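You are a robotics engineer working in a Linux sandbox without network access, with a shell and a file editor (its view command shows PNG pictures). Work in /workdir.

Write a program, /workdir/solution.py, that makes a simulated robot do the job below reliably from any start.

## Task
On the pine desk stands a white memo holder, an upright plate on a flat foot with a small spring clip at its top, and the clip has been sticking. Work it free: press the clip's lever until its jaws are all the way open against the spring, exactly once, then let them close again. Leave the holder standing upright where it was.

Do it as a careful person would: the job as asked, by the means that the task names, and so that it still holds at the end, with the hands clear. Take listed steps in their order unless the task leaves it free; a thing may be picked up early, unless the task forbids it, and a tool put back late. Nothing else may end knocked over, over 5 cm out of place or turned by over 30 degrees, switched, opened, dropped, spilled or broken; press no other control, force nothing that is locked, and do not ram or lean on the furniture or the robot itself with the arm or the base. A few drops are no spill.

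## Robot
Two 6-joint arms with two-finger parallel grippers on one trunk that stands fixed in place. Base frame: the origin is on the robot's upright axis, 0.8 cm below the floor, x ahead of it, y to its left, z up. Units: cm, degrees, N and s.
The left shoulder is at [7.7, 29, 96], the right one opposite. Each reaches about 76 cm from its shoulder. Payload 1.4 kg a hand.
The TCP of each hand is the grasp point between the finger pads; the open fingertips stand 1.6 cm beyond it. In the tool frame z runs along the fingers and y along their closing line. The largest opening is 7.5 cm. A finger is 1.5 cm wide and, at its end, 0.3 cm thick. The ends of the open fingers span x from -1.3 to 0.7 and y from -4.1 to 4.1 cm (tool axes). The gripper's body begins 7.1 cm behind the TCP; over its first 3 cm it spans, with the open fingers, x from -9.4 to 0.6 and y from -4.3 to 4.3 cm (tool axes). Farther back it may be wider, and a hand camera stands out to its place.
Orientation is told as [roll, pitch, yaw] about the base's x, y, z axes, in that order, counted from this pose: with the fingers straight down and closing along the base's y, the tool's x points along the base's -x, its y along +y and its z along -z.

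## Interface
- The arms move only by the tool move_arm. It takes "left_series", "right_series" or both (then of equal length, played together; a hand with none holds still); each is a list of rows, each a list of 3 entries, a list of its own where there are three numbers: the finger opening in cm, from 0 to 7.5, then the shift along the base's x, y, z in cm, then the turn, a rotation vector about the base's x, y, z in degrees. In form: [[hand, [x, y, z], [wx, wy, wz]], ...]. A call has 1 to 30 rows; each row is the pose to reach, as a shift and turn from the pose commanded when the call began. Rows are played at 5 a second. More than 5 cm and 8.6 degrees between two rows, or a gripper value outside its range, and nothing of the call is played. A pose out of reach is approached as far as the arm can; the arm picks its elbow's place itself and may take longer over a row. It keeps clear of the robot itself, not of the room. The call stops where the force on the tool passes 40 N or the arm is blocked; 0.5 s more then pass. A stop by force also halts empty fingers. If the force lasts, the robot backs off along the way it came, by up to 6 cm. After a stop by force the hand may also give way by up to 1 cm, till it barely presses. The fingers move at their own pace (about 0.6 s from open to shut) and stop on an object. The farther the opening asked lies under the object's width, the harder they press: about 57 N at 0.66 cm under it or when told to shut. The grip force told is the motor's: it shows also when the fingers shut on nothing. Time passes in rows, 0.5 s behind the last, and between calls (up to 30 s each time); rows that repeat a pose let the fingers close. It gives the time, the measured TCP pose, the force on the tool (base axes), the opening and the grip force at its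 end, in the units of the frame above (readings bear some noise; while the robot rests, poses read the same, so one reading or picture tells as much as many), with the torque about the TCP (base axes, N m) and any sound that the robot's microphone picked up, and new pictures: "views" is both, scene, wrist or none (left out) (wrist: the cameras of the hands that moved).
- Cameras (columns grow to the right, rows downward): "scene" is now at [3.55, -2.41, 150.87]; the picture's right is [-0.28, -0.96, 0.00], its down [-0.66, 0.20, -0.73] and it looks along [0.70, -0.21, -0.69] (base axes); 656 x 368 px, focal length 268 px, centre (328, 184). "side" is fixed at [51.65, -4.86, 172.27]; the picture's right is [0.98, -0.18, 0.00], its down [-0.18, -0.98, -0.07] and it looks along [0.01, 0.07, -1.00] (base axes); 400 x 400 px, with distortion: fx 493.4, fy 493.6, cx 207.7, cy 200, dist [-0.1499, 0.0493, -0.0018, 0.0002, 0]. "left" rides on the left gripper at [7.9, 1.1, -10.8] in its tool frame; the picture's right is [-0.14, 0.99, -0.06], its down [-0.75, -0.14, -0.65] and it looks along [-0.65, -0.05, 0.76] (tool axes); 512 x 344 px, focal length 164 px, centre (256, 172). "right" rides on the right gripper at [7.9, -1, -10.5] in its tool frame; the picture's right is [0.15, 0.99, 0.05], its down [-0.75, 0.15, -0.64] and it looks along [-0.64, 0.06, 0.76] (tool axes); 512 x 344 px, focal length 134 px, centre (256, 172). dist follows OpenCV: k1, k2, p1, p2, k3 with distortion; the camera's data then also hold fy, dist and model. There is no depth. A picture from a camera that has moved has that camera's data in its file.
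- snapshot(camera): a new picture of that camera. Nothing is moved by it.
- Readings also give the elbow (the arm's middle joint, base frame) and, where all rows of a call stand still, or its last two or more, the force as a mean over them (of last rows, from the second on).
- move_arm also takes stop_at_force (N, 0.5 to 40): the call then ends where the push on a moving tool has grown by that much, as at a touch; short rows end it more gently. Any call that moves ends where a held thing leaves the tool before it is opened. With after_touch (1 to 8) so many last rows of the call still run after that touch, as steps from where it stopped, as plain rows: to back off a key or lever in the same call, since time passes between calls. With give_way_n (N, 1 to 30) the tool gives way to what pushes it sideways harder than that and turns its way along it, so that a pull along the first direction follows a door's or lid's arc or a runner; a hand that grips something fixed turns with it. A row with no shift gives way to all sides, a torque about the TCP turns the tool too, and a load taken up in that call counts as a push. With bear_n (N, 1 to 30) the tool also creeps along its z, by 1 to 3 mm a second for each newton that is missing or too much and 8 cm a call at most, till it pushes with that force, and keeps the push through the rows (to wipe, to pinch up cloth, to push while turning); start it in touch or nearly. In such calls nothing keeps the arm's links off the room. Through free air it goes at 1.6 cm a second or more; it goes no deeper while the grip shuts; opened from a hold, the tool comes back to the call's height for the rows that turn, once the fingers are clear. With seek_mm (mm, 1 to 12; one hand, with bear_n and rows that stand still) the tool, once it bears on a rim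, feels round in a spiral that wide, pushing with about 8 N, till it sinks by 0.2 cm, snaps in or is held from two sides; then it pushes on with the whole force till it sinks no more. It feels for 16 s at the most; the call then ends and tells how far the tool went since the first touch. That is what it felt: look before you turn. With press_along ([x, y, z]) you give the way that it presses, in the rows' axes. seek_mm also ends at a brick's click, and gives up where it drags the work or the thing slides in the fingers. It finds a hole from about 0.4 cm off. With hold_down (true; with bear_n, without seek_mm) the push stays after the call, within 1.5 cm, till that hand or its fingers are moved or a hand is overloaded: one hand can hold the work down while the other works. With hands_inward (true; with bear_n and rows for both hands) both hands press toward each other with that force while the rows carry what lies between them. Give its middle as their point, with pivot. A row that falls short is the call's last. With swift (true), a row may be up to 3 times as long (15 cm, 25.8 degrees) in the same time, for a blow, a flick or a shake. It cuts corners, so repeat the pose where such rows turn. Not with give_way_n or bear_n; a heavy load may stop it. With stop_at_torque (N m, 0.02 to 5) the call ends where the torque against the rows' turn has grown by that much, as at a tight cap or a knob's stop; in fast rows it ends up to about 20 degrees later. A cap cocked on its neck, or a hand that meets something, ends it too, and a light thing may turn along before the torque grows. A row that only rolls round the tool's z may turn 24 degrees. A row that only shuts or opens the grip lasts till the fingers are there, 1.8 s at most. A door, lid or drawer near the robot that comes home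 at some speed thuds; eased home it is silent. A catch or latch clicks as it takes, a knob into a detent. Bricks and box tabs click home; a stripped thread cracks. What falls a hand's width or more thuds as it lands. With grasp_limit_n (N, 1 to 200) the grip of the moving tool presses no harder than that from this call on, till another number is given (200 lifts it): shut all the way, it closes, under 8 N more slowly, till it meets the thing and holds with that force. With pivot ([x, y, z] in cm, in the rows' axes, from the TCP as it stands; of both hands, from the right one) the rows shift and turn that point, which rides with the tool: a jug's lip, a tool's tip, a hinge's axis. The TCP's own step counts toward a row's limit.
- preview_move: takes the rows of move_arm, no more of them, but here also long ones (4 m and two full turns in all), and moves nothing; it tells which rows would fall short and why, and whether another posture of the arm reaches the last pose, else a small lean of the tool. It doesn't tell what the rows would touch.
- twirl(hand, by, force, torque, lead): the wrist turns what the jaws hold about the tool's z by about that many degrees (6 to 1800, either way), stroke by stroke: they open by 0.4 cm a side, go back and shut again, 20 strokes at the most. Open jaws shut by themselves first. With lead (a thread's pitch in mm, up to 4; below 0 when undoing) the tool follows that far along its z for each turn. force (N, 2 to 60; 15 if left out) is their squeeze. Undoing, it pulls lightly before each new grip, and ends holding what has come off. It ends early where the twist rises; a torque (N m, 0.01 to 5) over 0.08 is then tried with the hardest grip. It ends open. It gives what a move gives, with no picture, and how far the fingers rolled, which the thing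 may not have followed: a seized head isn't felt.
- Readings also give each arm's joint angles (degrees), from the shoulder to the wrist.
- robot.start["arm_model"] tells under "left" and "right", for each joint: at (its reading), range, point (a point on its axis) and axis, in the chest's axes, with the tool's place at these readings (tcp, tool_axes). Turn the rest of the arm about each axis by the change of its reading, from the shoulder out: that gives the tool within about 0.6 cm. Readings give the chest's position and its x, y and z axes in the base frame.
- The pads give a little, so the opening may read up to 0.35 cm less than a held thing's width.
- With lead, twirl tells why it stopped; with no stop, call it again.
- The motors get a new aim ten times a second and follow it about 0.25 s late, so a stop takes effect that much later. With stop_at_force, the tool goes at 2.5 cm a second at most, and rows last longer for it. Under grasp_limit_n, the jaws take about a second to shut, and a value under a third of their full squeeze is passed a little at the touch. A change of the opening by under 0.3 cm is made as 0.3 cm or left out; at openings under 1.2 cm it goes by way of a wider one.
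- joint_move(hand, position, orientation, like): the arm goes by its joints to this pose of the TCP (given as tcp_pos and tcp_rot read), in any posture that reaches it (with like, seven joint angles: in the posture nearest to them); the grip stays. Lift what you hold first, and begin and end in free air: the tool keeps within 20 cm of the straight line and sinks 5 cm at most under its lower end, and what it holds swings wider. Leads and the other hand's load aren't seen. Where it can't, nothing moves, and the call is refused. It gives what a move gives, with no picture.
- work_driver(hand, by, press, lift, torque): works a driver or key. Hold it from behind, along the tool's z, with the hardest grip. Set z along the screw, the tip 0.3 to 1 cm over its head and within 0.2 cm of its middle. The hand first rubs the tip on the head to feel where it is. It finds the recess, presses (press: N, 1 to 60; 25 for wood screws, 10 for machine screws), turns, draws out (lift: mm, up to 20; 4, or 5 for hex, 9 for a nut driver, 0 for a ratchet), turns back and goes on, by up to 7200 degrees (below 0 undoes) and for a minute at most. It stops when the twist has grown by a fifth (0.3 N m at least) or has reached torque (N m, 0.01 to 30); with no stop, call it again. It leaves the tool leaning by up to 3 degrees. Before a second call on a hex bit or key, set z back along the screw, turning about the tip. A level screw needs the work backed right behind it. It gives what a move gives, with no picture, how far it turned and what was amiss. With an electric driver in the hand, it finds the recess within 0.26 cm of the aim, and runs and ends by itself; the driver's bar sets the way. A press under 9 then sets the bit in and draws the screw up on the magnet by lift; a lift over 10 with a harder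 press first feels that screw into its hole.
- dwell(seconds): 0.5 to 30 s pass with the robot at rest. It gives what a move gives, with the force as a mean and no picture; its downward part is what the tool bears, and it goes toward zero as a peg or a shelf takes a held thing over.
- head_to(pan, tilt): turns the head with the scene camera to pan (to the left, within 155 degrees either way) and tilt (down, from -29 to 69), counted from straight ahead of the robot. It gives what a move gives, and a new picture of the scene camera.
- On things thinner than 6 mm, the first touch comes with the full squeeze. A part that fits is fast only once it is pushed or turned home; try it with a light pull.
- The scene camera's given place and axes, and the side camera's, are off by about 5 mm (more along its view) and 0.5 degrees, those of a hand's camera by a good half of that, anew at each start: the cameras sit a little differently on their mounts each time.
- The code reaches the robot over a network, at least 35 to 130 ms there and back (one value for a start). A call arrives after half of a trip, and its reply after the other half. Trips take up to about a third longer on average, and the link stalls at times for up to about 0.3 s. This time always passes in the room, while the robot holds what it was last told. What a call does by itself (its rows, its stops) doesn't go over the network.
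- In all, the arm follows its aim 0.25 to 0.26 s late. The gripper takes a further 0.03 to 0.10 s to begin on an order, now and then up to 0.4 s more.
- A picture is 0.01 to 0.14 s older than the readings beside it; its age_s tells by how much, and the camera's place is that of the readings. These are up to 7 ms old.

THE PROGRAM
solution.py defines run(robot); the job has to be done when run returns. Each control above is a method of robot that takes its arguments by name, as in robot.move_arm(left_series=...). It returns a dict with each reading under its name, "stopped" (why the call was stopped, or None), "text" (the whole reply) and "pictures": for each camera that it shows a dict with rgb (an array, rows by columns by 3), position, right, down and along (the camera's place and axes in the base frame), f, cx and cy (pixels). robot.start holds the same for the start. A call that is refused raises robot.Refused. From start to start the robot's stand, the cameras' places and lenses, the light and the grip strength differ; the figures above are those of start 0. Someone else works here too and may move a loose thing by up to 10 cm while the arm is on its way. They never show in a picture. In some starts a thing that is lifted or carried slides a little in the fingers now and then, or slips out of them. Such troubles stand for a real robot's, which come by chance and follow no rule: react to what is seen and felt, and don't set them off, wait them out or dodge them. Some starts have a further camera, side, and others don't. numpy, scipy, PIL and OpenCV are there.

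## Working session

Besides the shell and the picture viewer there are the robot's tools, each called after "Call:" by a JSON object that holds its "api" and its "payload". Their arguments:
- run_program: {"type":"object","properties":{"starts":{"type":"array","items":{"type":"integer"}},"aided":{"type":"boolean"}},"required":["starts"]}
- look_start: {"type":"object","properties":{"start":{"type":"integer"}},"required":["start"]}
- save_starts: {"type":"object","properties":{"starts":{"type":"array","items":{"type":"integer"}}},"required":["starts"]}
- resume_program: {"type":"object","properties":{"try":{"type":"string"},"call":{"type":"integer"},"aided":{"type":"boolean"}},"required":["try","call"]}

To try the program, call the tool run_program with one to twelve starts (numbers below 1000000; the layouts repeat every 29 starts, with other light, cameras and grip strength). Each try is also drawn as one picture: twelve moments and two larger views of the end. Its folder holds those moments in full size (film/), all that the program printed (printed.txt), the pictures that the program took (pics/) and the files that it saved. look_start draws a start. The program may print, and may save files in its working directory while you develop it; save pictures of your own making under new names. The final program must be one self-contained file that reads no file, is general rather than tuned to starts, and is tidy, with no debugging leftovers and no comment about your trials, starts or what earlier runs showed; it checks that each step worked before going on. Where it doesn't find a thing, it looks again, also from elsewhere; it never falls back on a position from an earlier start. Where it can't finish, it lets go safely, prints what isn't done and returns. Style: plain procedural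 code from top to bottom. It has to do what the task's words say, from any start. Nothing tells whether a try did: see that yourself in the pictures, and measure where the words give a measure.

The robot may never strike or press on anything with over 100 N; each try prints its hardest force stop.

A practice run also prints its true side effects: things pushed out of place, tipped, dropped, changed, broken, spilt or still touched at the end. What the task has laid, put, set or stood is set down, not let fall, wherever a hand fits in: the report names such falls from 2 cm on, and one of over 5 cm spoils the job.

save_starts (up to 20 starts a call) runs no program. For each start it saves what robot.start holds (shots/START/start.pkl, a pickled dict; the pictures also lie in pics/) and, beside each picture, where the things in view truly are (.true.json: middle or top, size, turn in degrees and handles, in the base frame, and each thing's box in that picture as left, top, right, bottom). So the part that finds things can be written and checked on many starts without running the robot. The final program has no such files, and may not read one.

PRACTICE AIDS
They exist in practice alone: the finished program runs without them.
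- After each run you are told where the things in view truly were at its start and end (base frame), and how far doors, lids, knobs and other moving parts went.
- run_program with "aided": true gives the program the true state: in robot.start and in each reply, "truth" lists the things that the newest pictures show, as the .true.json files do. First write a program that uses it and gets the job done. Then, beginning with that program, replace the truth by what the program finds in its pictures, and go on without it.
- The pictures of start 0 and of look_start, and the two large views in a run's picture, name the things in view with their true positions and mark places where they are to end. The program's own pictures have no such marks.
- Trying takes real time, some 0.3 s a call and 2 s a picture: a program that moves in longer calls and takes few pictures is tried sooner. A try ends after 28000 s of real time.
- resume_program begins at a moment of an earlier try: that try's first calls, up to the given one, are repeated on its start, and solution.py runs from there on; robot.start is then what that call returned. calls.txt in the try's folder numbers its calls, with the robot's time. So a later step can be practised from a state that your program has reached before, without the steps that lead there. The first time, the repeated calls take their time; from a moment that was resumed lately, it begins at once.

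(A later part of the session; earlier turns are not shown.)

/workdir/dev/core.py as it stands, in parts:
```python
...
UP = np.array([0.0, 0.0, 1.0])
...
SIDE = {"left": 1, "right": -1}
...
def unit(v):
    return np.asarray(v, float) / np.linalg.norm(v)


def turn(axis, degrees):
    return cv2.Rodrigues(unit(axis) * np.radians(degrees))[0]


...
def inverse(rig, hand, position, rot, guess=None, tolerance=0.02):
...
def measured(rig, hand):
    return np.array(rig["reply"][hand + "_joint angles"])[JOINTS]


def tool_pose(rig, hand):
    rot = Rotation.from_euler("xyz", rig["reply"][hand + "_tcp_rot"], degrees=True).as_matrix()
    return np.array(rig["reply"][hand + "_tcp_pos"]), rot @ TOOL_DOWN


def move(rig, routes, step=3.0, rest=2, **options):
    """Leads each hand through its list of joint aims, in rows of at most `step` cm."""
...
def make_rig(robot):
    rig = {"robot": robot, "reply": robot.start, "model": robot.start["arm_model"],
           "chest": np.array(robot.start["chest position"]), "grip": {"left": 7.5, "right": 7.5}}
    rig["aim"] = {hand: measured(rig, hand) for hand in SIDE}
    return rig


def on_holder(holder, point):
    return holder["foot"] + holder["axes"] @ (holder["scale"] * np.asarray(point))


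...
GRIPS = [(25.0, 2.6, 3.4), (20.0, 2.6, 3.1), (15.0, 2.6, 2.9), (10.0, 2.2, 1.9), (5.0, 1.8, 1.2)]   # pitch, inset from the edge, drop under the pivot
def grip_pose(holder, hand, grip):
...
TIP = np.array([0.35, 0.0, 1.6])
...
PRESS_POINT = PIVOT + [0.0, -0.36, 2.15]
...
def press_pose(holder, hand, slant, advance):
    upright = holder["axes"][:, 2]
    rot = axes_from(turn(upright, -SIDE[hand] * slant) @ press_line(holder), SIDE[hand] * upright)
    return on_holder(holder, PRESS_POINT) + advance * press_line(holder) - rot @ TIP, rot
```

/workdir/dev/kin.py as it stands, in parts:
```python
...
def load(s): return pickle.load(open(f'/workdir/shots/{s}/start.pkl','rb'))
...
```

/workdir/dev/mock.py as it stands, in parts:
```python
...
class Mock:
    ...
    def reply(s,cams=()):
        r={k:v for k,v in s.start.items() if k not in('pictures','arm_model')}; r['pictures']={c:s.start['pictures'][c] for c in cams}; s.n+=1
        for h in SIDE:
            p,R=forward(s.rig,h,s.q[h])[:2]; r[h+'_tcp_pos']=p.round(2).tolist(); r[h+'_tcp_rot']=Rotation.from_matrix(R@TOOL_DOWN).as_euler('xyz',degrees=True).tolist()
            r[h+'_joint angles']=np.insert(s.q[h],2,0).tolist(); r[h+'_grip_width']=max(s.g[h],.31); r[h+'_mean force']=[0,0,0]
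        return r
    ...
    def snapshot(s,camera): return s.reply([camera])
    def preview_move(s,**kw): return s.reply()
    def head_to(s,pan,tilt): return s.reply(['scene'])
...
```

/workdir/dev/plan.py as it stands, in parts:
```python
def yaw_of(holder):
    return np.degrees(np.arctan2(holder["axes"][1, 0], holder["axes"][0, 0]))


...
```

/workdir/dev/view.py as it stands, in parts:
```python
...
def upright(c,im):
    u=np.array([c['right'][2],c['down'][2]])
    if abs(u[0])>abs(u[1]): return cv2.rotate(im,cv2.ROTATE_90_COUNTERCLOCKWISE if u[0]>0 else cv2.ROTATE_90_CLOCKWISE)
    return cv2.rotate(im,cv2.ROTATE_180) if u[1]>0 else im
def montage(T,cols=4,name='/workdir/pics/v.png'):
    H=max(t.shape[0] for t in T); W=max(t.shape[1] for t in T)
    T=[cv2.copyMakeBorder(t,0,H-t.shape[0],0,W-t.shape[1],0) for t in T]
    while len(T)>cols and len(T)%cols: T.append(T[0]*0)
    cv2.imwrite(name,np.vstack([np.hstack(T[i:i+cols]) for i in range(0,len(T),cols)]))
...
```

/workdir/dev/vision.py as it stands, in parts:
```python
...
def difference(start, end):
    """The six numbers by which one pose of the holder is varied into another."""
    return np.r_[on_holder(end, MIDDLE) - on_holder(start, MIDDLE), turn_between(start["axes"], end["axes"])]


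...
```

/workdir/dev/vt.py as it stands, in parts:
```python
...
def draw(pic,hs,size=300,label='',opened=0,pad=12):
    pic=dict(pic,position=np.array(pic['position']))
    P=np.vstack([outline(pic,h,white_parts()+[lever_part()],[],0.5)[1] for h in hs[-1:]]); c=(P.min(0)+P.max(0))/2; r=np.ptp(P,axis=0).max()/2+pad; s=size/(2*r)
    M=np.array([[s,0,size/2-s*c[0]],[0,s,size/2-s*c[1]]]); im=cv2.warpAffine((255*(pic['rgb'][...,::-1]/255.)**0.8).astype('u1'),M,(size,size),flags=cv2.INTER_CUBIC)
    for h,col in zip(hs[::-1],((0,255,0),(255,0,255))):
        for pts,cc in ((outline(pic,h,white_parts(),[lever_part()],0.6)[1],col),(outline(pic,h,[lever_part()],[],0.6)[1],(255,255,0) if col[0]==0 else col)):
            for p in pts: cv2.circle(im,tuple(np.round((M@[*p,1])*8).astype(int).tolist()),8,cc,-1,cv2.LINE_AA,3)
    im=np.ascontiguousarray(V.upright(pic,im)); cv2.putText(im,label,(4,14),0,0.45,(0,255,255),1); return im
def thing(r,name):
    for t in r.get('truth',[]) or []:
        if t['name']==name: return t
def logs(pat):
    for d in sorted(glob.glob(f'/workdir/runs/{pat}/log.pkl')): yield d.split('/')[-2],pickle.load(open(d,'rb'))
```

```bash
cd /workdir/dev; cat > lg.py <<'E'
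from vt import *
d=sys.argv[1]; L=pickle.load(open(glob.glob(f'/workdir/runs/{d}/log.pkl')[0],'rb')); sel=[int(x) for x in sys.argv[2].split(',')] if len(sys.argv)>2 else []; T=[]
for i,r in enumerate(L):
    if r['tag'] in('near','desk'):
        cam=next(iter(r['pictures'])); h=r['holder']; j=thing(r,'memo holder jaw'); H=thing(r,'memo holder')
        s=f"{i} n{r['n']} {cam} {r['share']:.2f} yaw {yaw_of(h):.0f}"
        if r['tag']=='near': s+=f" d {difference(r['expected'],h).round(1)} w {r['last'][cam+'_grip_width']}"
        if j: ax=-unit(j['axis']); s+=f" | jaw {j['now']} piv {np.array(j['pivot']).round(1)} yaw {np.degrees(np.arctan2(ax[1],ax[0])):.0f}"
        if H: s+=f" tilt {H['tilt']}"
        if not sel or i in sel: print(s)
        if i in sel: T.append(draw(r['pictures'][cam],([r['expected']] if 'expected' in r else [])+[h],size=370,label=f"{i} {r['share']:.2f}",pad=20))
    elif not sel and r['tag']=='sound': print(i,r)
if T: V.montage(T,4)
E
python lg.py 018_start5; python lg.py 018_start0; python lg.py 018_start41; tail -5 ../runs/018_start5/calls.txt | cut -c1-300
```

```text
0 n2 scene 0.96 yaw 12 | jaw -0.0 piv [68.7 -3.8 88.3] yaw 10
1 n4 left 1.00 yaw 10 d [ 0.7 -2.9  1.5 -1.7 -3.1 -1.9] w 7.5 | jaw -0.0 piv [68.7 -3.8 88.3] yaw 10 tilt 0
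2 n6 left 0.85 yaw 10 d [-0.7  1.2  0.6 -0.2  0.8 -0.8] w 7.5 | jaw -0.0 piv [68.7 -3.8 88.3] yaw 10 tilt 0
3 n12 left 0.85 yaw 10 d [ 0.1  0.1  0.3  0.3 -0.3  0.7] w 7.5 | jaw -0.0 piv [68.7 -3.8 88.3] yaw 10 tilt 0
4 n14 left 0.89 yaw 10 d [-0.  -0.2  0.   0.1 -0.2 -0.1] w 7.5 | jaw -0.0 piv [68.7 -3.8 88.3] yaw 10 tilt 0
5 n23 scene 0.96 yaw 11 | jaw -0.0 piv [68.7 -3.9 88.3] yaw 9
0 n2 scene 0.98 yaw -51 | jaw -0.0 piv [64.5 -0.8 88.6] yaw -49
1 n4 left 0.97 yaw -49 d [-1.5 -0.1 -0.2 -1.9  2.2  2.5] w 7.5 | jaw -0.0 piv [64.5 -0.8 88.6] yaw -49 tilt 0
2 n6 left 0.97 yaw -49 d [ 0.5 -0.3 -0.   0.8  1.3 -0.3] w 7.5 | jaw -0.0 piv [64.5 -0.8 88.6] yaw -49 tilt 0
3 n10 left 0.84 yaw -49 d [0.1 0.2 0.2 0.  0.  0.1] w 7.5 | jaw -0.0 piv [64.5 -0.8 88.6] yaw -49 tilt 0
4 n13 left 0.88 yaw -48 d [-0.3 -0.2  0.   0.2 -0.5  0.9] w 0.31 | jaw -0.0 piv [64.2 -1.  88.6] yaw -49 tilt 0
6 n15 left 0.92 yaw -49 d [-0.  -0.   0.1 -0.1  0.  -0.1] w 0.31 | jaw -0.0 piv [64.3 -1.1 88.6] yaw -50 tilt 0
7 n18 right 0.83 yaw -50 d [ 0.4  1.3  2.2  0.2 -8.4 -0.8] w 0.0 | jaw -0.0 piv [64.3 -1.1 88.6] yaw -50 tilt 0
8 n21 right 0.76 yaw -50 d [-0.2 -0.3  0.   0.2 -0.2 -0.3] w 0.0 | jaw -0.0 piv [64.3 -1.1 88.6] yaw -50 tilt 0
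9 n24 right 0.77 yaw -50 d [-0.1  0.  -0.3  0.7 -0.3  0.2] w 0.0 | jaw -0.0 piv [64.3 -1.1 88.6] yaw -50 tilt 0
10 n28 right 0.81 yaw -50 d [ 0.1 -0.3  0.1  0.1 -0.1 -0.3] w 0.0 | jaw -0.0 piv [64.3 -1.1 88.6] yaw -50 tilt 0
11 n34 right 0.80 yaw -50 d [ 0.  -0.1  0.2  0.1 -0.  -0. ] w 0.0 | jaw -0.0 piv [64.3 -1.1 88.6] yaw -50 tilt 0
12 n36 right 0.75 yaw -51 d [ 0.  -0.   0.   0.2 -0.1 -0.1] w 0.0 | jaw -0.0 piv [64.3 -1.1 88.6] yaw -50 tilt 0
13 n39 right 0.74 yaw -50 d [-0.   0.2 -0.1 -0.  -0.2  0.1] w 0.0 | jaw 5.5 piv [64.4 -1.  88.6] yaw -50 tilt 0
15 n44 left 0.94 yaw -50 d [ 0.   0.  -0.   0.  -0.1 -0.2] w 0.31 | jaw -0.0 piv [64.5 -0.9 88.6] yaw -50 tilt 0
16 n51 scene 0.97 yaw -52 | jaw -0.0 piv [64.5 -0.9 88.6] yaw -50
0 n2 scene 0.94 yaw -91 | jaw -0.0 piv [69.2  2.3 87.4] yaw -91
1 n4 right 0.98 yaw -89 d [ 1.2  1.5 -0.8 -1.4  0.3  2.5] w 7.5 | jaw -0.0 piv [69.2  2.3 87.4] yaw -91 tilt 0
2 n6 right 0.91 yaw -92 d [ 0.3  0.4 -0.5 -0.6 -1.5 -3.2] w 7.5 | jaw -0.0 piv [69.2  2.3 87.4] yaw -91 tilt 0
3 n10 right 0.91 yaw -92 d [ 0.1  0.2  0.9  0.3 -0.3  0.2] w 7.5 | jaw -0.0 piv [69.2  2.3 87.4] yaw -91 tilt 0
4 n16 right 0.96 yaw -92 d [ 0.   0.   0.1 -0.1 -0.1  0.1] w 7.5 | jaw -0.0 piv [69.2  2.3 87.4] yaw -91 tilt 0
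5 n22 right 0.95 yaw -92 d [ 0.   0.2 -0.2  0.1  0.1  0.1] w 7.5 | jaw -0.0 piv [69.2  2.3 87.4] yaw -91 tilt 0
6 n28 right 0.88 yaw -92 d [ 0.   0.1  0.1 -0.   0.   0.2] w 7.5 | jaw -0.0 piv [69.2  2.3 87.4] yaw -91 tilt 0
7 n31 right 0.86 yaw -112 d [ 0.1  0.1  0.2  0.8  0.2 -0.8] w 0.29 | jaw -0.0 piv [70.6  2.4 87.5] yaw -113 tilt 1
9 n33 right 0.89 yaw -112 d [-0.   0.  -0.1  0.4 -0.2  0.2] w 0.29 | jaw -0.0 piv [69.8  2.4 87.5] yaw -113 tilt 1
10 n36 left 0.93 yaw -113 d [-1.3 -1.6  3.7  1.6 -5.5 -0.2] w 0.0 | jaw -0.0 piv [69.8  2.4 87.5] yaw -113 tilt 1
11 n38 left 0.92 yaw -112 d [-0.2 -0.1  0.  -0.3  0.1  0.3] w 0.0 | jaw -0.0 piv [69.8  2.4 87.5] yaw -113 tilt 1
12 n42 left 0.92 yaw -112 d [-0.   0.  -0.2 -0.3 -0.   0.1] w 0.0 | jaw -0.0 piv [69.8  2.4 87.5] yaw -113 tilt 1
13 n48 left 0.93 yaw -112 d [-0.   0.1  0.   0.1  0.1  0. ] w 0.0 | jaw -0.0 piv [69.8  2.4 87.5] yaw -113 tilt 1
14 n51 left 0.95 yaw -112 d [-0.1  0.  -0.1 -0.   0.1  0.2] w 0.0 | jaw 4.5 piv [69.7  2.5 87.5] yaw -113 tilt 1
16 n54 left 0.94 yaw -112 d [-0.  -0.  -0.1 -0.3  0.6 -0.1] w 0.0 | jaw 10.1 piv [69.7  2.5 87.4] yaw -113 tilt 0
18 n57 left 0.95 yaw -112 d [ 0.   0.1 -0.  -0.  -0.  -0.1] w 0.0 | jaw 19.5 piv [69.7  2.5 87.4] yaw -113 tilt 0
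20 {'tag': 'sound', 'n': 59, 'text': "w: [33.19, -22.8, 99.8]\nleft joints allow a turn about the tool's z of: [20.0, -210.0]\nright joints allow a turn about the tool's z of: [10.0, -110.0]\nchest position: [-0.03, -0.01, 96.0]\nchest axes: [[1.0, 0.0, 0.0001], [0.0, 1.0, 0.0], [-0.0001, 0.0, 1.0]]\nhead pan, tilt: [-21.4, 50.1]\nheard: thud"}
21 n60 left 0.95 yaw -112 d [ 0.   0.1 -0.   0.1  0.  -0.2] w 0.0 | jaw 25.0 piv [69.7  2.4 87.4] yaw -113 tilt 0
23 n63 left 0.98 yaw -112 d [ 0.   0.   0.  -0.   0.   0.1] w 0.0 | jaw 25.0 piv [69.7  2.5 87.4] yaw -113 tilt 0
25 n66 left 0.97 yaw -112 d [ 0.  0.  0. -0. -0.  0.] w 0.0 | jaw 25.0 piv [69.7  2.4 87.4] yaw -113 tilt 0
27 n69 left 0.95 yaw -112 d [ 0.   0.   0.  -0.2  0.1 -0.1] w 0.0 | jaw 25.0 piv [69.8  2.5 87.5] yaw -113 tilt 0
29 n72 left 0.98 yaw -113 d [ 0.   0.   0.   0.2 -0.1 -0.2] w 0.0 | jaw 25.0 piv [69.8  2.4 87.4] yaw -114 tilt 0
31 n75 left 0.97 yaw -113 d [ 0.   0.   0.  -0.3  0.2 -0.2] w 0.0 | jaw 25.0 piv [69.8  2.5 87.5] yaw -114 tilt 1
33 n80 right 0.90 yaw -112 d [-0.   0.   0.   0.2  0.   0. ] w 0.29 | jaw -0.0 piv [69.4  2.8 87.5] yaw -112 tilt 0
34 n82 right 0.93 yaw -109 d [ 0.  -0.1 -0.  -0.1 -0.   0. ] w 0.29 | jaw -0.0 piv [69.   3.  87.5] yaw -109 tilt 0
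35 n89 scene 0.96 yaw -111 | jaw -0.0 piv [69.   2.9 87.4] yaw -109
19 27.7 s move_arm
20 29.3 s move_arm
21 35.1 s move_arm
22 36.3 s move_arm
23 36.4 s snapshot
```

```bash
cd /workdir/dev; cat ../runs/018_start5/calls.txt | tr '\n' ';'; ls ../runs/018_start5 ../runs/018_start5/film; python - <<'E'
from vt import *
T=[]
L=pickle.load(open('/workdir/runs/018_start5/log.pkl','rb'))
for i in (3,4):
    r=L[i]; T.append(draw(r['pictures']['left'],[r['holder']],size=370,pad=40))
T.append(cv2.resize(V.upright(L[4]['pictures']['left'],L[4]['pictures']['left']['rgb'][...,::-1]),(370,250)))
T.append(T[0]*0)
L=pickle.load(open('/workdir/runs/018_start0/log.pkl','rb'))
for i in (9,10,12,13):
    r=L[i]; T.append(draw(r['pictures']['right'],[r['holder']],size=370,pad=20))
    rig=dict(reply=r['last']); p,R=tool_pose(rig,'right'); print((p+R@TIP-on_holder(r['holder'],PRESS_POINT))@r['holder']['axes'], r['aim']['right']-measured(rig,'right'))
print(L[14]); V.montage(T,4)
E
```

```text
1 2.8 s move_arm;2 2.9 s snapshot;3 7.8 s move_arm;4 7.9 s snapshot;5 10.8 s move_arm;6 10.9 s snapshot;7 13.3 s move_arm;8 14.4 s move_arm;9 15.4 s move_arm;10 16.4 s move_arm;11 17.4 s move_arm;12 17.5 s snapshot;13 19.0 s move_arm;14 19.1 s snapshot;15 21.2 s move_arm;16 22.8 s move_arm;17 24.4 s move_arm;18 26.1 s move_arm;19 27.7 s move_arm;20 29.3 s move_arm;21 35.1 s move_arm;22 36.3 s move_arm;23 36.4 s snapshot;../runs/018_start5:
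calls.txt
film
film.png
log.pkl
pics
printed.txt
solution.py

../runs/018_start5/film:
00_0s.png
01_3s.png
02_3s.png
03_8s.png
04_13s.png
05_19s.png
06_19s.png
07_24s.png
08_35s.png
09_36s.png
10_36s.png
11_36s.png
[-0.18 -0.93  0.6 ] [-0.    0.89 -1.01  0.78 -0.13  0.18]
[-0.47 -0.9   0.02] [-0.14  0.17 -0.15  0.07 -0.25 -0.02]
[-0.26 -1.18  0.18] [-0.15 -0.84 -0.66  0.43 -0.11 -0.13]
[-0.05 -0.39  0.82] [ 0.11  0.5  -1.35 -0.79  0.62 -0.25]
{'tag': 'trace', 'a': (2, array([ 0.14, -0.04,  0.78])), 'n': 39}
```

View /workdir/pics/v.png

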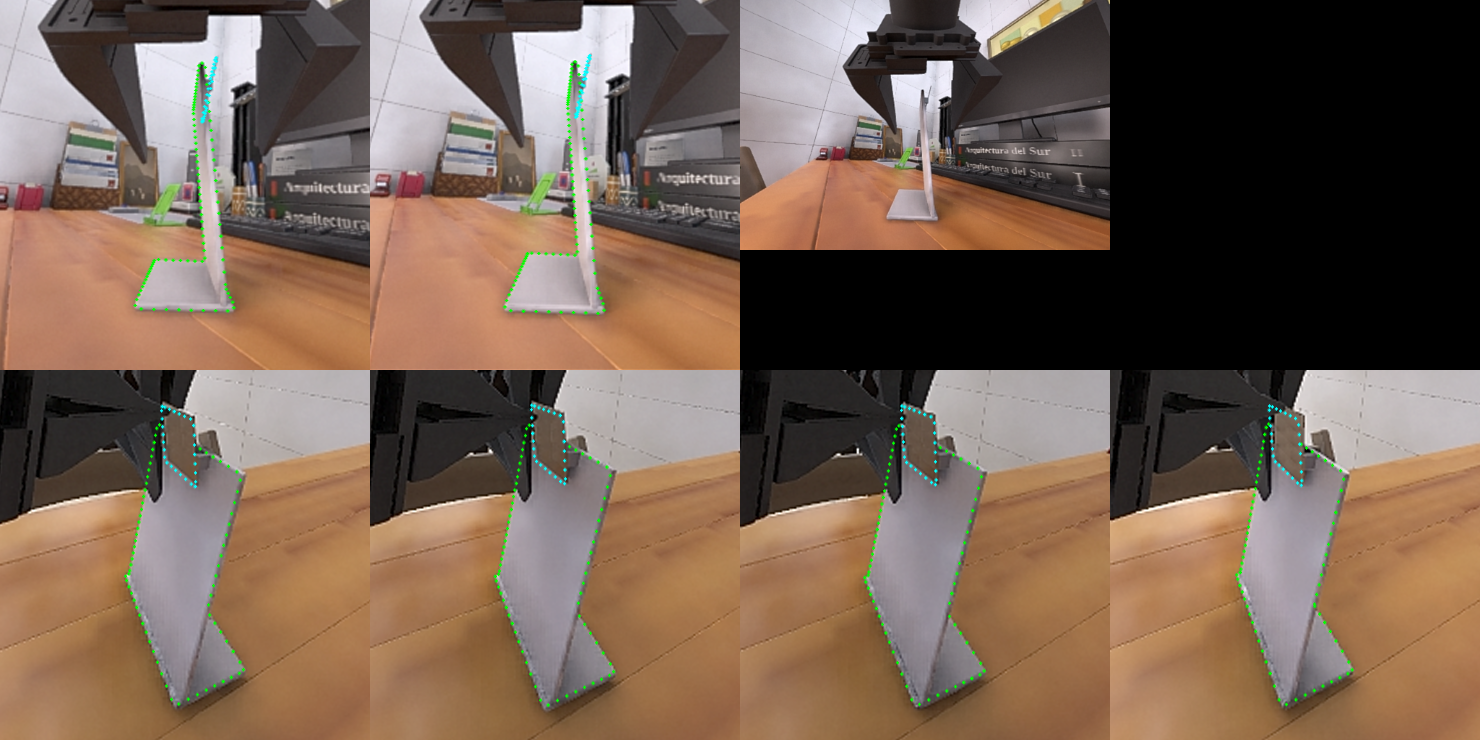

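```bash
cd /workdir/dev; cat > e9.py <<'E'
import pickle
def run(robot):
    rig=make_rig(robot); rng=np.random.default_rng(0); L=[]
    move(rig,{h:[np.array([0.,-18,122,32,76,-14])] for h in SIDE},step=3.8)
    h=dict(foot=np.array([68.,0,85]),axes=turn(UP,-55),scale=1.0)
    base={'left':inverse(rig,'left',*grip_pose(dict(h,foot=h['foot']+[-3,3,0]),'left',GRIPS[0])),'right':inverse(rig,'right',*press_pose(h,'right',30,-7))}
    print(base)
    move(rig,{k:[q] for k,q in base.items()})
    def rec(tag): L.append((tag,{k:(rig['aim'][k].copy(),measured(rig,k)) for k in SIDE}))
    rec('start')
    for d,step in ((1.5,1.2),(-1.5,1.2),(1.5,1.2),(-1.5,0.5),(1.5,0.5),(1.7,0.5),(1.9,0.5),(2.0,0.5),(2.1,0.5),(1.5,0.5),(1,0.5),(.5,0.5),(0,0.5),(-.2,0.5),(-.4,0.5),(-.6,0.5)):
        move(rig,{k:[q+d] for k,q in base.items()},step=step); rec((d,step))
    for i in range(16):
        move(rig,{k:[q+rng.uniform(-1.6,1.6,6)] for k,q in base.items()},step=1.0); rec('r')
    rig['reply']=robot.dwell(seconds=3); rec('dwell')
    pickle.dump(L,open('log.pkl','wb'))
E
cat core.py e9.py > ../solution.py; python - <<'E'
import re
s=open('/workdir/dev/mock.py').read().replace("    def preview_move","    def dwell(s,seconds): return s.reply()\n    def preview_move"); open('/workdir/dev/mock.py','w').write(s)
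E
python mock.py 0
```

```text
{'left': array([ 14.31745346,  45.29911225,  68.9122398 ,   8.60565918,
        50.54910363, -13.46887528]), 'right': array([  14.32583985,   30.30938068,  100.93795484,  -25.69170857,
         40.3783081 , -101.97482277])}
ok 0 35 calls 414 rows
```

Call:
{"api": "run_program", "payload": {"starts": [0,17], "aided": true}}

```text
start 0: the program ran to its end; ended at 66 s after 35 calls; force stops 0; side effects: none; picture: runs/019_start0/film.png
truly, at the start (base frame, cm): memo holder jaw middle [64.4, -0.8, 89.1], turned to -0.0 degrees (shut 0.0, open 25.0); blue phone stand back rest middle [54.4, -28.4, 80.6], turned to 27.0 degrees (shut 10.0, open 84.0); blue phone stand middle [54.4, -28.4, 76.4], turned -157.0 degrees; memo holder middle [65.1, -0.3, 82.4], turned -50.0 degrees; mouse middle [46.3, -42.5, 77.8], turned -126.0 degrees; mouse pad middle [45.9, -41.6, 75.9], turned -151.0 degrees
truly, at the end (base frame, cm): memo holder jaw middle [64.4, -0.8, 89.1], turned to -0.0 degrees (shut 0.0, open 25.0); memo holder middle [65.1, -0.3, 82.4], turned -50.0 degrees; keyboard down key middle [71.8, -18.5, 77.8], slid to -0.0 (shut 0.0, open 0.3); keyboard left key middle [73.2, -17.2, 77.8], slid to -0.0 (shut 0.0, open 0.3); keyboard right key middle [70.4, -19.8, 77.8], slid to -0.0 (shut 0.0, open 0.3); keyboard number pad zero key middle [67.8, -22.2, 77.8], slid to -0.0 (shut 0.0, open 0.3); keyboard up key middle [73.1, -19.9, 77.8], slid to -0.0 (shut 0.0, open 0.3); keyboard number pad one key middle [69.1, -23.6, 77.8], slid to -0.0 (shut 0.0, open 0.3); keyboard number pad two key middle [67.7, -24.8, 77.8], slid to -0.0 (shut 0.0, open 0.3); blue phone stand back rest middle [54.4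, -28.4, 80.6], turned to 27.0 degrees (shut 10.0, open 84.0); keyboard dash key middle [79.9, -13.9, 77.8], slid to -0.0 (shut 0.0, open 0.3); keyboard number pad three key middle [66.3, -26.1, 77.8], slid to -0.0 (shut 0.0, open 0.3); keyboard number pad four key middle [70.4, -25.0, 77.8], slid to -0.0 (shut 0.0, open 0.3); keyboard enter key middle [79.1, -17.2, 77.8], slid to -0.0 (shut 0.0, open 0.3); keyboard stop key middle [81.3, -12.6, 77.8], slid to -0.0 (shut 0.0, open 0.3); keyboard number pad five key middle [69.0, -26.2, 77.8], slid to -0.0 (shut 0.0, open 0.3)
truly, parts that move: memo holder jaw turns from 0 (shut) to 25 (open) degrees: -0 at the start, -0 to -0 on the way, -0 at the end; blue phone stand back rest turns from 10 (shut) to 84 (open) degrees: 27 at the start, 27 to 27 on the way, 27 at the end; answering machine page key slides from 0 (shut) to 2 (open) mm: -0 at the start, -0 to -0 on the way, -0 at the end; answering machine erase key slides from 0 (shut) to 2 (open) mm: -0 at the start, -0 to -0 on the way, -0 at the end; answering machine play key slides from 0 (shut) to 2 (open) mm: -0 at the start, -0 to -0 on the way, -0 at the end; cordless phone one key slides from 0 (shut) to 1 (open) mm: -0 at the start, -0 to -0 on the way, -0 at the end; keyboard number pad three key slides from 0 (shut) to 3 (open) mm: -0 at the start, -0 to -0 on the way, -0 at the end; keyboard number pad six key slides from 0 (shut) to 3 (open) mm: -0 at the start, -0 to -0 on the way, -0 at the end
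{'left': array([ 14.31745346,  45.29911225,  68.9122398 ,   8.60565918,
        50.54910363, -13.46887528]), 'right': array([  14.32583985,   30.30938068,  100.93795484,  -25.69170857,
         40.3783081 , -101.97482277])}

start 17: the program ran to its end; ended at 67 s after 35 calls; force stops 0; side effects: none; picture: runs/019_start17/film.png
truly, at the start (base frame, cm): memo holder jaw middle [63.1, -2.8, 88.5], turned to -0.0 degrees (shut 0.0, open 25.0); blue phone stand back rest middle [54.2, -30.6, 79.4], turned to 27.0 degrees (shut 10.0, open 84.0); blue phone stand middle [54.2, -30.7, 75.4], turned -174.0 degrees; mouse middle [41.4, -43.9, 76.8], turned -154.0 degrees; mouse pad middle [41.4, -42.9, 74.9], turned -179.0 degrees; memo holder middle [64.0, -2.9, 81.6], turned -99.0 degrees; pine desk right first drawer middle [33.8, -38.8, 63.7], slid to 0.0 (shut 0.0, open 40.0); keyboard number pad three key middle [65.2, -29.5, 76.7], slid to -0.0 (shut 0.0, open 0.3); keyboard number pad zero key middle [66.9, -25.6, 76.7], slid to -0.0 (shut 0.0, open 0.3)
truly, at the end (base frame, cm): memo holder jaw middle [63.1, -2.8, 88.5], turned to -0.0 degrees (shut 0.0, open 25.0); memo holder middle [64.0, -2.9, 81.6], turned -99.0 degrees; keyboard left key middle [72.4, -20.9, 76.7], slid to -0.0 (shut 0.0, open 0.3); keyboard down key middle [71.0, -22.1, 76.7], slid to -0.0 (shut 0.0, open 0.3); keyboard right key middle [69.5, -23.4, 76.7], slid to -0.0 (shut 0.0, open 0.3); keyboard number pad zero key middle [66.9, -25.6, 76.7], slid to -0.0 (shut 0.0, open 0.3); keyboard up key middle [72.2, -23.6, 76.7], slid to -0.0 (shut 0.0, open 0.3); keyboard dash key middle [79.3, -17.9, 76.7], slid to -0.0 (shut 0.0, open 0.3); keyboard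 number pad one key middle [68.1, -27.1, 76.7], slid to -0.0 (shut 0.0, open 0.3); keyboard stop key middle [80.7, -16.6, 76.7], slid to -0.0 (shut 0.0, open 0.3); keyboard enter key middle [78.3, -21.2, 76.7], slid to -0.0 (shut 0.0, open 0.3); keyboard number pad two key middle [66.6, -28.3, 76.7], slid to -0.0 (shut 0.0, open 0.3); keyboard comma key middle [82.2, -15.4, 76.7], slid to -0.0 (shut 0.0, open 0.3); blue phone stand back rest middle [54.2, -30.6, 79.4], turned to 27.0 degrees (shut 10.0, open 84.0); keyboard space key middle [84.8, -10.4, 76.7], slid to -0.0 (shut 0.0, open 0.3); keyboard enye key middle [80.9, -19.0, 76.7], slid to -0.0 (shut 0.0, open 0.3)
truly, parts that move: memo holder jaw turns from 0 (shut) to 25 (open) degrees: -0 at the start, -0 to -0 on the way, -0 at the end; blue phone stand back rest turns from 10 (shut) to 84 (open) degrees: 27 at the start, 27 to 27 on the way, 27 at the end; pine desk right first drawer slides from 0 (shut) to 400 (open) mm: 0 at the start, 0 to 0 on the way, 0 at the end; keyboard number pad three key slides from 0 (shut) to 3 (open) mm: -0 at the start, -0 to -0 on the way, -0 at the end; keyboard number pad zero key slides from 0 (shut) to 3 (open) mm: -0 at the start, -0 to -0 on the way, -0 at the end; keyboard number pad two key slides from 0 (shut) to 3 (open) mm: -0 at the start, -0 to -0 on the way, -0 at the end; keyboard number pad six key slides from 0 (shut) to 3 (open) mm: -0 at the start, -0 to -0 on the way, -0 at the end; keyboard number pad five key slides from 0 (shut) to 3 (open) mm: -0 at the start, -0 to -0 on the way, -0 at the end
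{'left': array([ 14.33512192,  45.30440892,  68.92251357,   8.57570962,
        50.56116752, -13.4580999 ]), 'right': array([  14.31103006,   30.272841  ,  100.98750069,  -25.71311936,
         40.36197746, -101.96977754])}
```

```bash
cd /workdir/dev; python - <<'E'
from vt import *
np.set_printoptions(precision=1,floatmode='fixed',sign=' ')
L=pickle.load(open('/workdir/runs/019_start0/log.pkl','rb'))
for (t0,a),(t,b) in list(zip(L,L[1:]))[:17]+[(L[-2],L[-1])]:
    print(f"{str(t):12}",*[f"move {b[k][1]-a[k][1]} lag {b[k][0]-b[k][1]}" for k in ('right',)])
np.set_printoptions(precision=2)
for name,L in logs('019*'):
  for k in SIDE:
    M=np.array([b[k][1]-a[k][1] for (_,a),(_,b) in zip(L,L[1:])]); G=np.array([b[k][0]-b[k][1] for _,b in L[1:]])
    for s in (1,-1):
        X=np.where(s*M>0.25,G,np.nan); print(name,k,s,np.nanmean(X,0),np.nanstd(X,0))
E
```

```text
(1.5, 1.2)   move [ 1.5  1.7  0.5  0.4  0.6  1.1] lag [ 0.2  0.6  0.4  0.6  0.2  0.0]
(-1.5, 1.2)  move [-2.5 -1.6 -2.1 -2.2 -2.4 -2.6] lag [-0.3 -0.8 -0.5 -0.2 -0.4 -0.4]
(1.5, 1.2)   move [ 2.6  1.7  2.6  2.0  2.5  2.6] lag [ 0.1  0.5 -0.1  0.8  0.1  0.0]
(-1.5, 0.5)  move [-2.5 -1.6 -2.5 -2.2 -2.3 -2.8] lag [-0.4 -0.9 -0.6  0.0 -0.6 -0.2]
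(1.5, 0.5)   move [ 2.5  1.5  2.3  2.7  2.4  2.9] lag [ 0.1  0.6  0.1  0.3 -0.0 -0.1]
(1.7, 0.5)   move [ 0.2  0.0  0.1  0.4  0.1  0.0] lag [ 0.1  0.8  0.2  0.1  0.1  0.1]
(1.9, 0.5)   move [ 0.2  0.4  0.0  0.1  0.0  0.0] lag [ 0.1  0.6  0.4  0.2  0.3  0.3]
(2.0, 0.5)   move [ 0.0  0.0  0.7  0.5  0.3  0.6] lag [ 0.2  0.7 -0.2 -0.2  0.1 -0.2]
(2.1, 0.5)   move [ 0.1  0.1  0.0 -0.1  0.0  0.0] lag [ 0.2  0.7 -0.1  0.0  0.2 -0.1]
(1.5, 0.5)   move [-0.3 -0.1 -0.1 -0.7  0.0 -0.2] lag [-0.1  0.2 -0.6  0.1 -0.4 -0.5]
(1, 0.5)     move [-0.2  0.0 -0.3 -0.3 -0.5 -0.7] lag [-0.4 -0.3 -0.8 -0.1 -0.4 -0.3]
(0.5, 0.5)   move [-0.6 -0.2 -0.8 -0.4 -0.6 -0.6] lag [-0.3 -0.6 -0.5 -0.2 -0.3 -0.2]
(0, 0.5)     move [-0.5 -0.4  0.0 -0.8 -0.2 -0.1] lag [-0.3 -0.7 -1.0  0.1 -0.6 -0.6]
(-0.2, 0.5)  move [-0.2 -0.2 -0.6 -0.3 -0.4 -0.4] lag [-0.3 -0.7 -0.6  0.2 -0.4 -0.4]
(-0.4, 0.5)  move [-0.2 -0.1  0.0  0.0  0.0 -0.1] lag [-0.3 -0.8 -0.8  0.0 -0.6 -0.5]
(-0.6, 0.5)  move [-0.3 -0.3 -0.3  0.0 -0.5 -0.4] lag [-0.2 -0.7 -0.7 -0.2 -0.3 -0.3]
r            move [ 0.4  0.1  0.0  1.2  1.0 -0.9] lag [ 0.4  0.5  0.1  0.6  0.3 -0.4]
dwell        move [ 0.0  0.0  0.0  0.0  0.0  0.0] lag [-0.1  0.4 -0.5 -0.0 -0.2 -0.5]
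019_start0 left 1 [ 0.16  0.80  0.04  0.28  0.15  0.30] [ 0.07  0.17  0.33  0.40  0.17  0.15]
019_start0 left -1 [-0.20 -1.09 -0.26 -0.21 -0.40 -0.10] [ 0.04  0.17  0.23  0.40  0.16  0.15]
019_start0 right 1 [ 0.18  0.60  0.19  0.28  0.15  0.09] [ 0.08  0.04  0.24  0.31  0.20  0.19]
019_start0 right -1 [-0.20 -0.77 -0.55 -0.05 -0.37 -0.30] [ 0.09  0.07  0.15  0.16  0.11  0.13]
019_start17 left 1 [ 0.17  0.74  0.19  0.08  0.19  0.39] [ 0.08  0.12  0.17  0.30  0.19  0.16]
019_start17 left -1 [-0.23 -0.94 -0.38 -0.48 -0.53 -0.20] [ 0.05  0.11  0.25  0.33  0.13  0.14]
019_start17 right 1 [ 0.17  0.61  0.28  0.39  0.33  0.14] [ 0.06  0.10  0.17  0.38  0.11  0.14]
019_start17 right -1 [-0.25 -0.73 -0.55 -0.17 -0.34 -0.20] [ 0.07  0.01  0.19  0.26  0.15  0.17]
```

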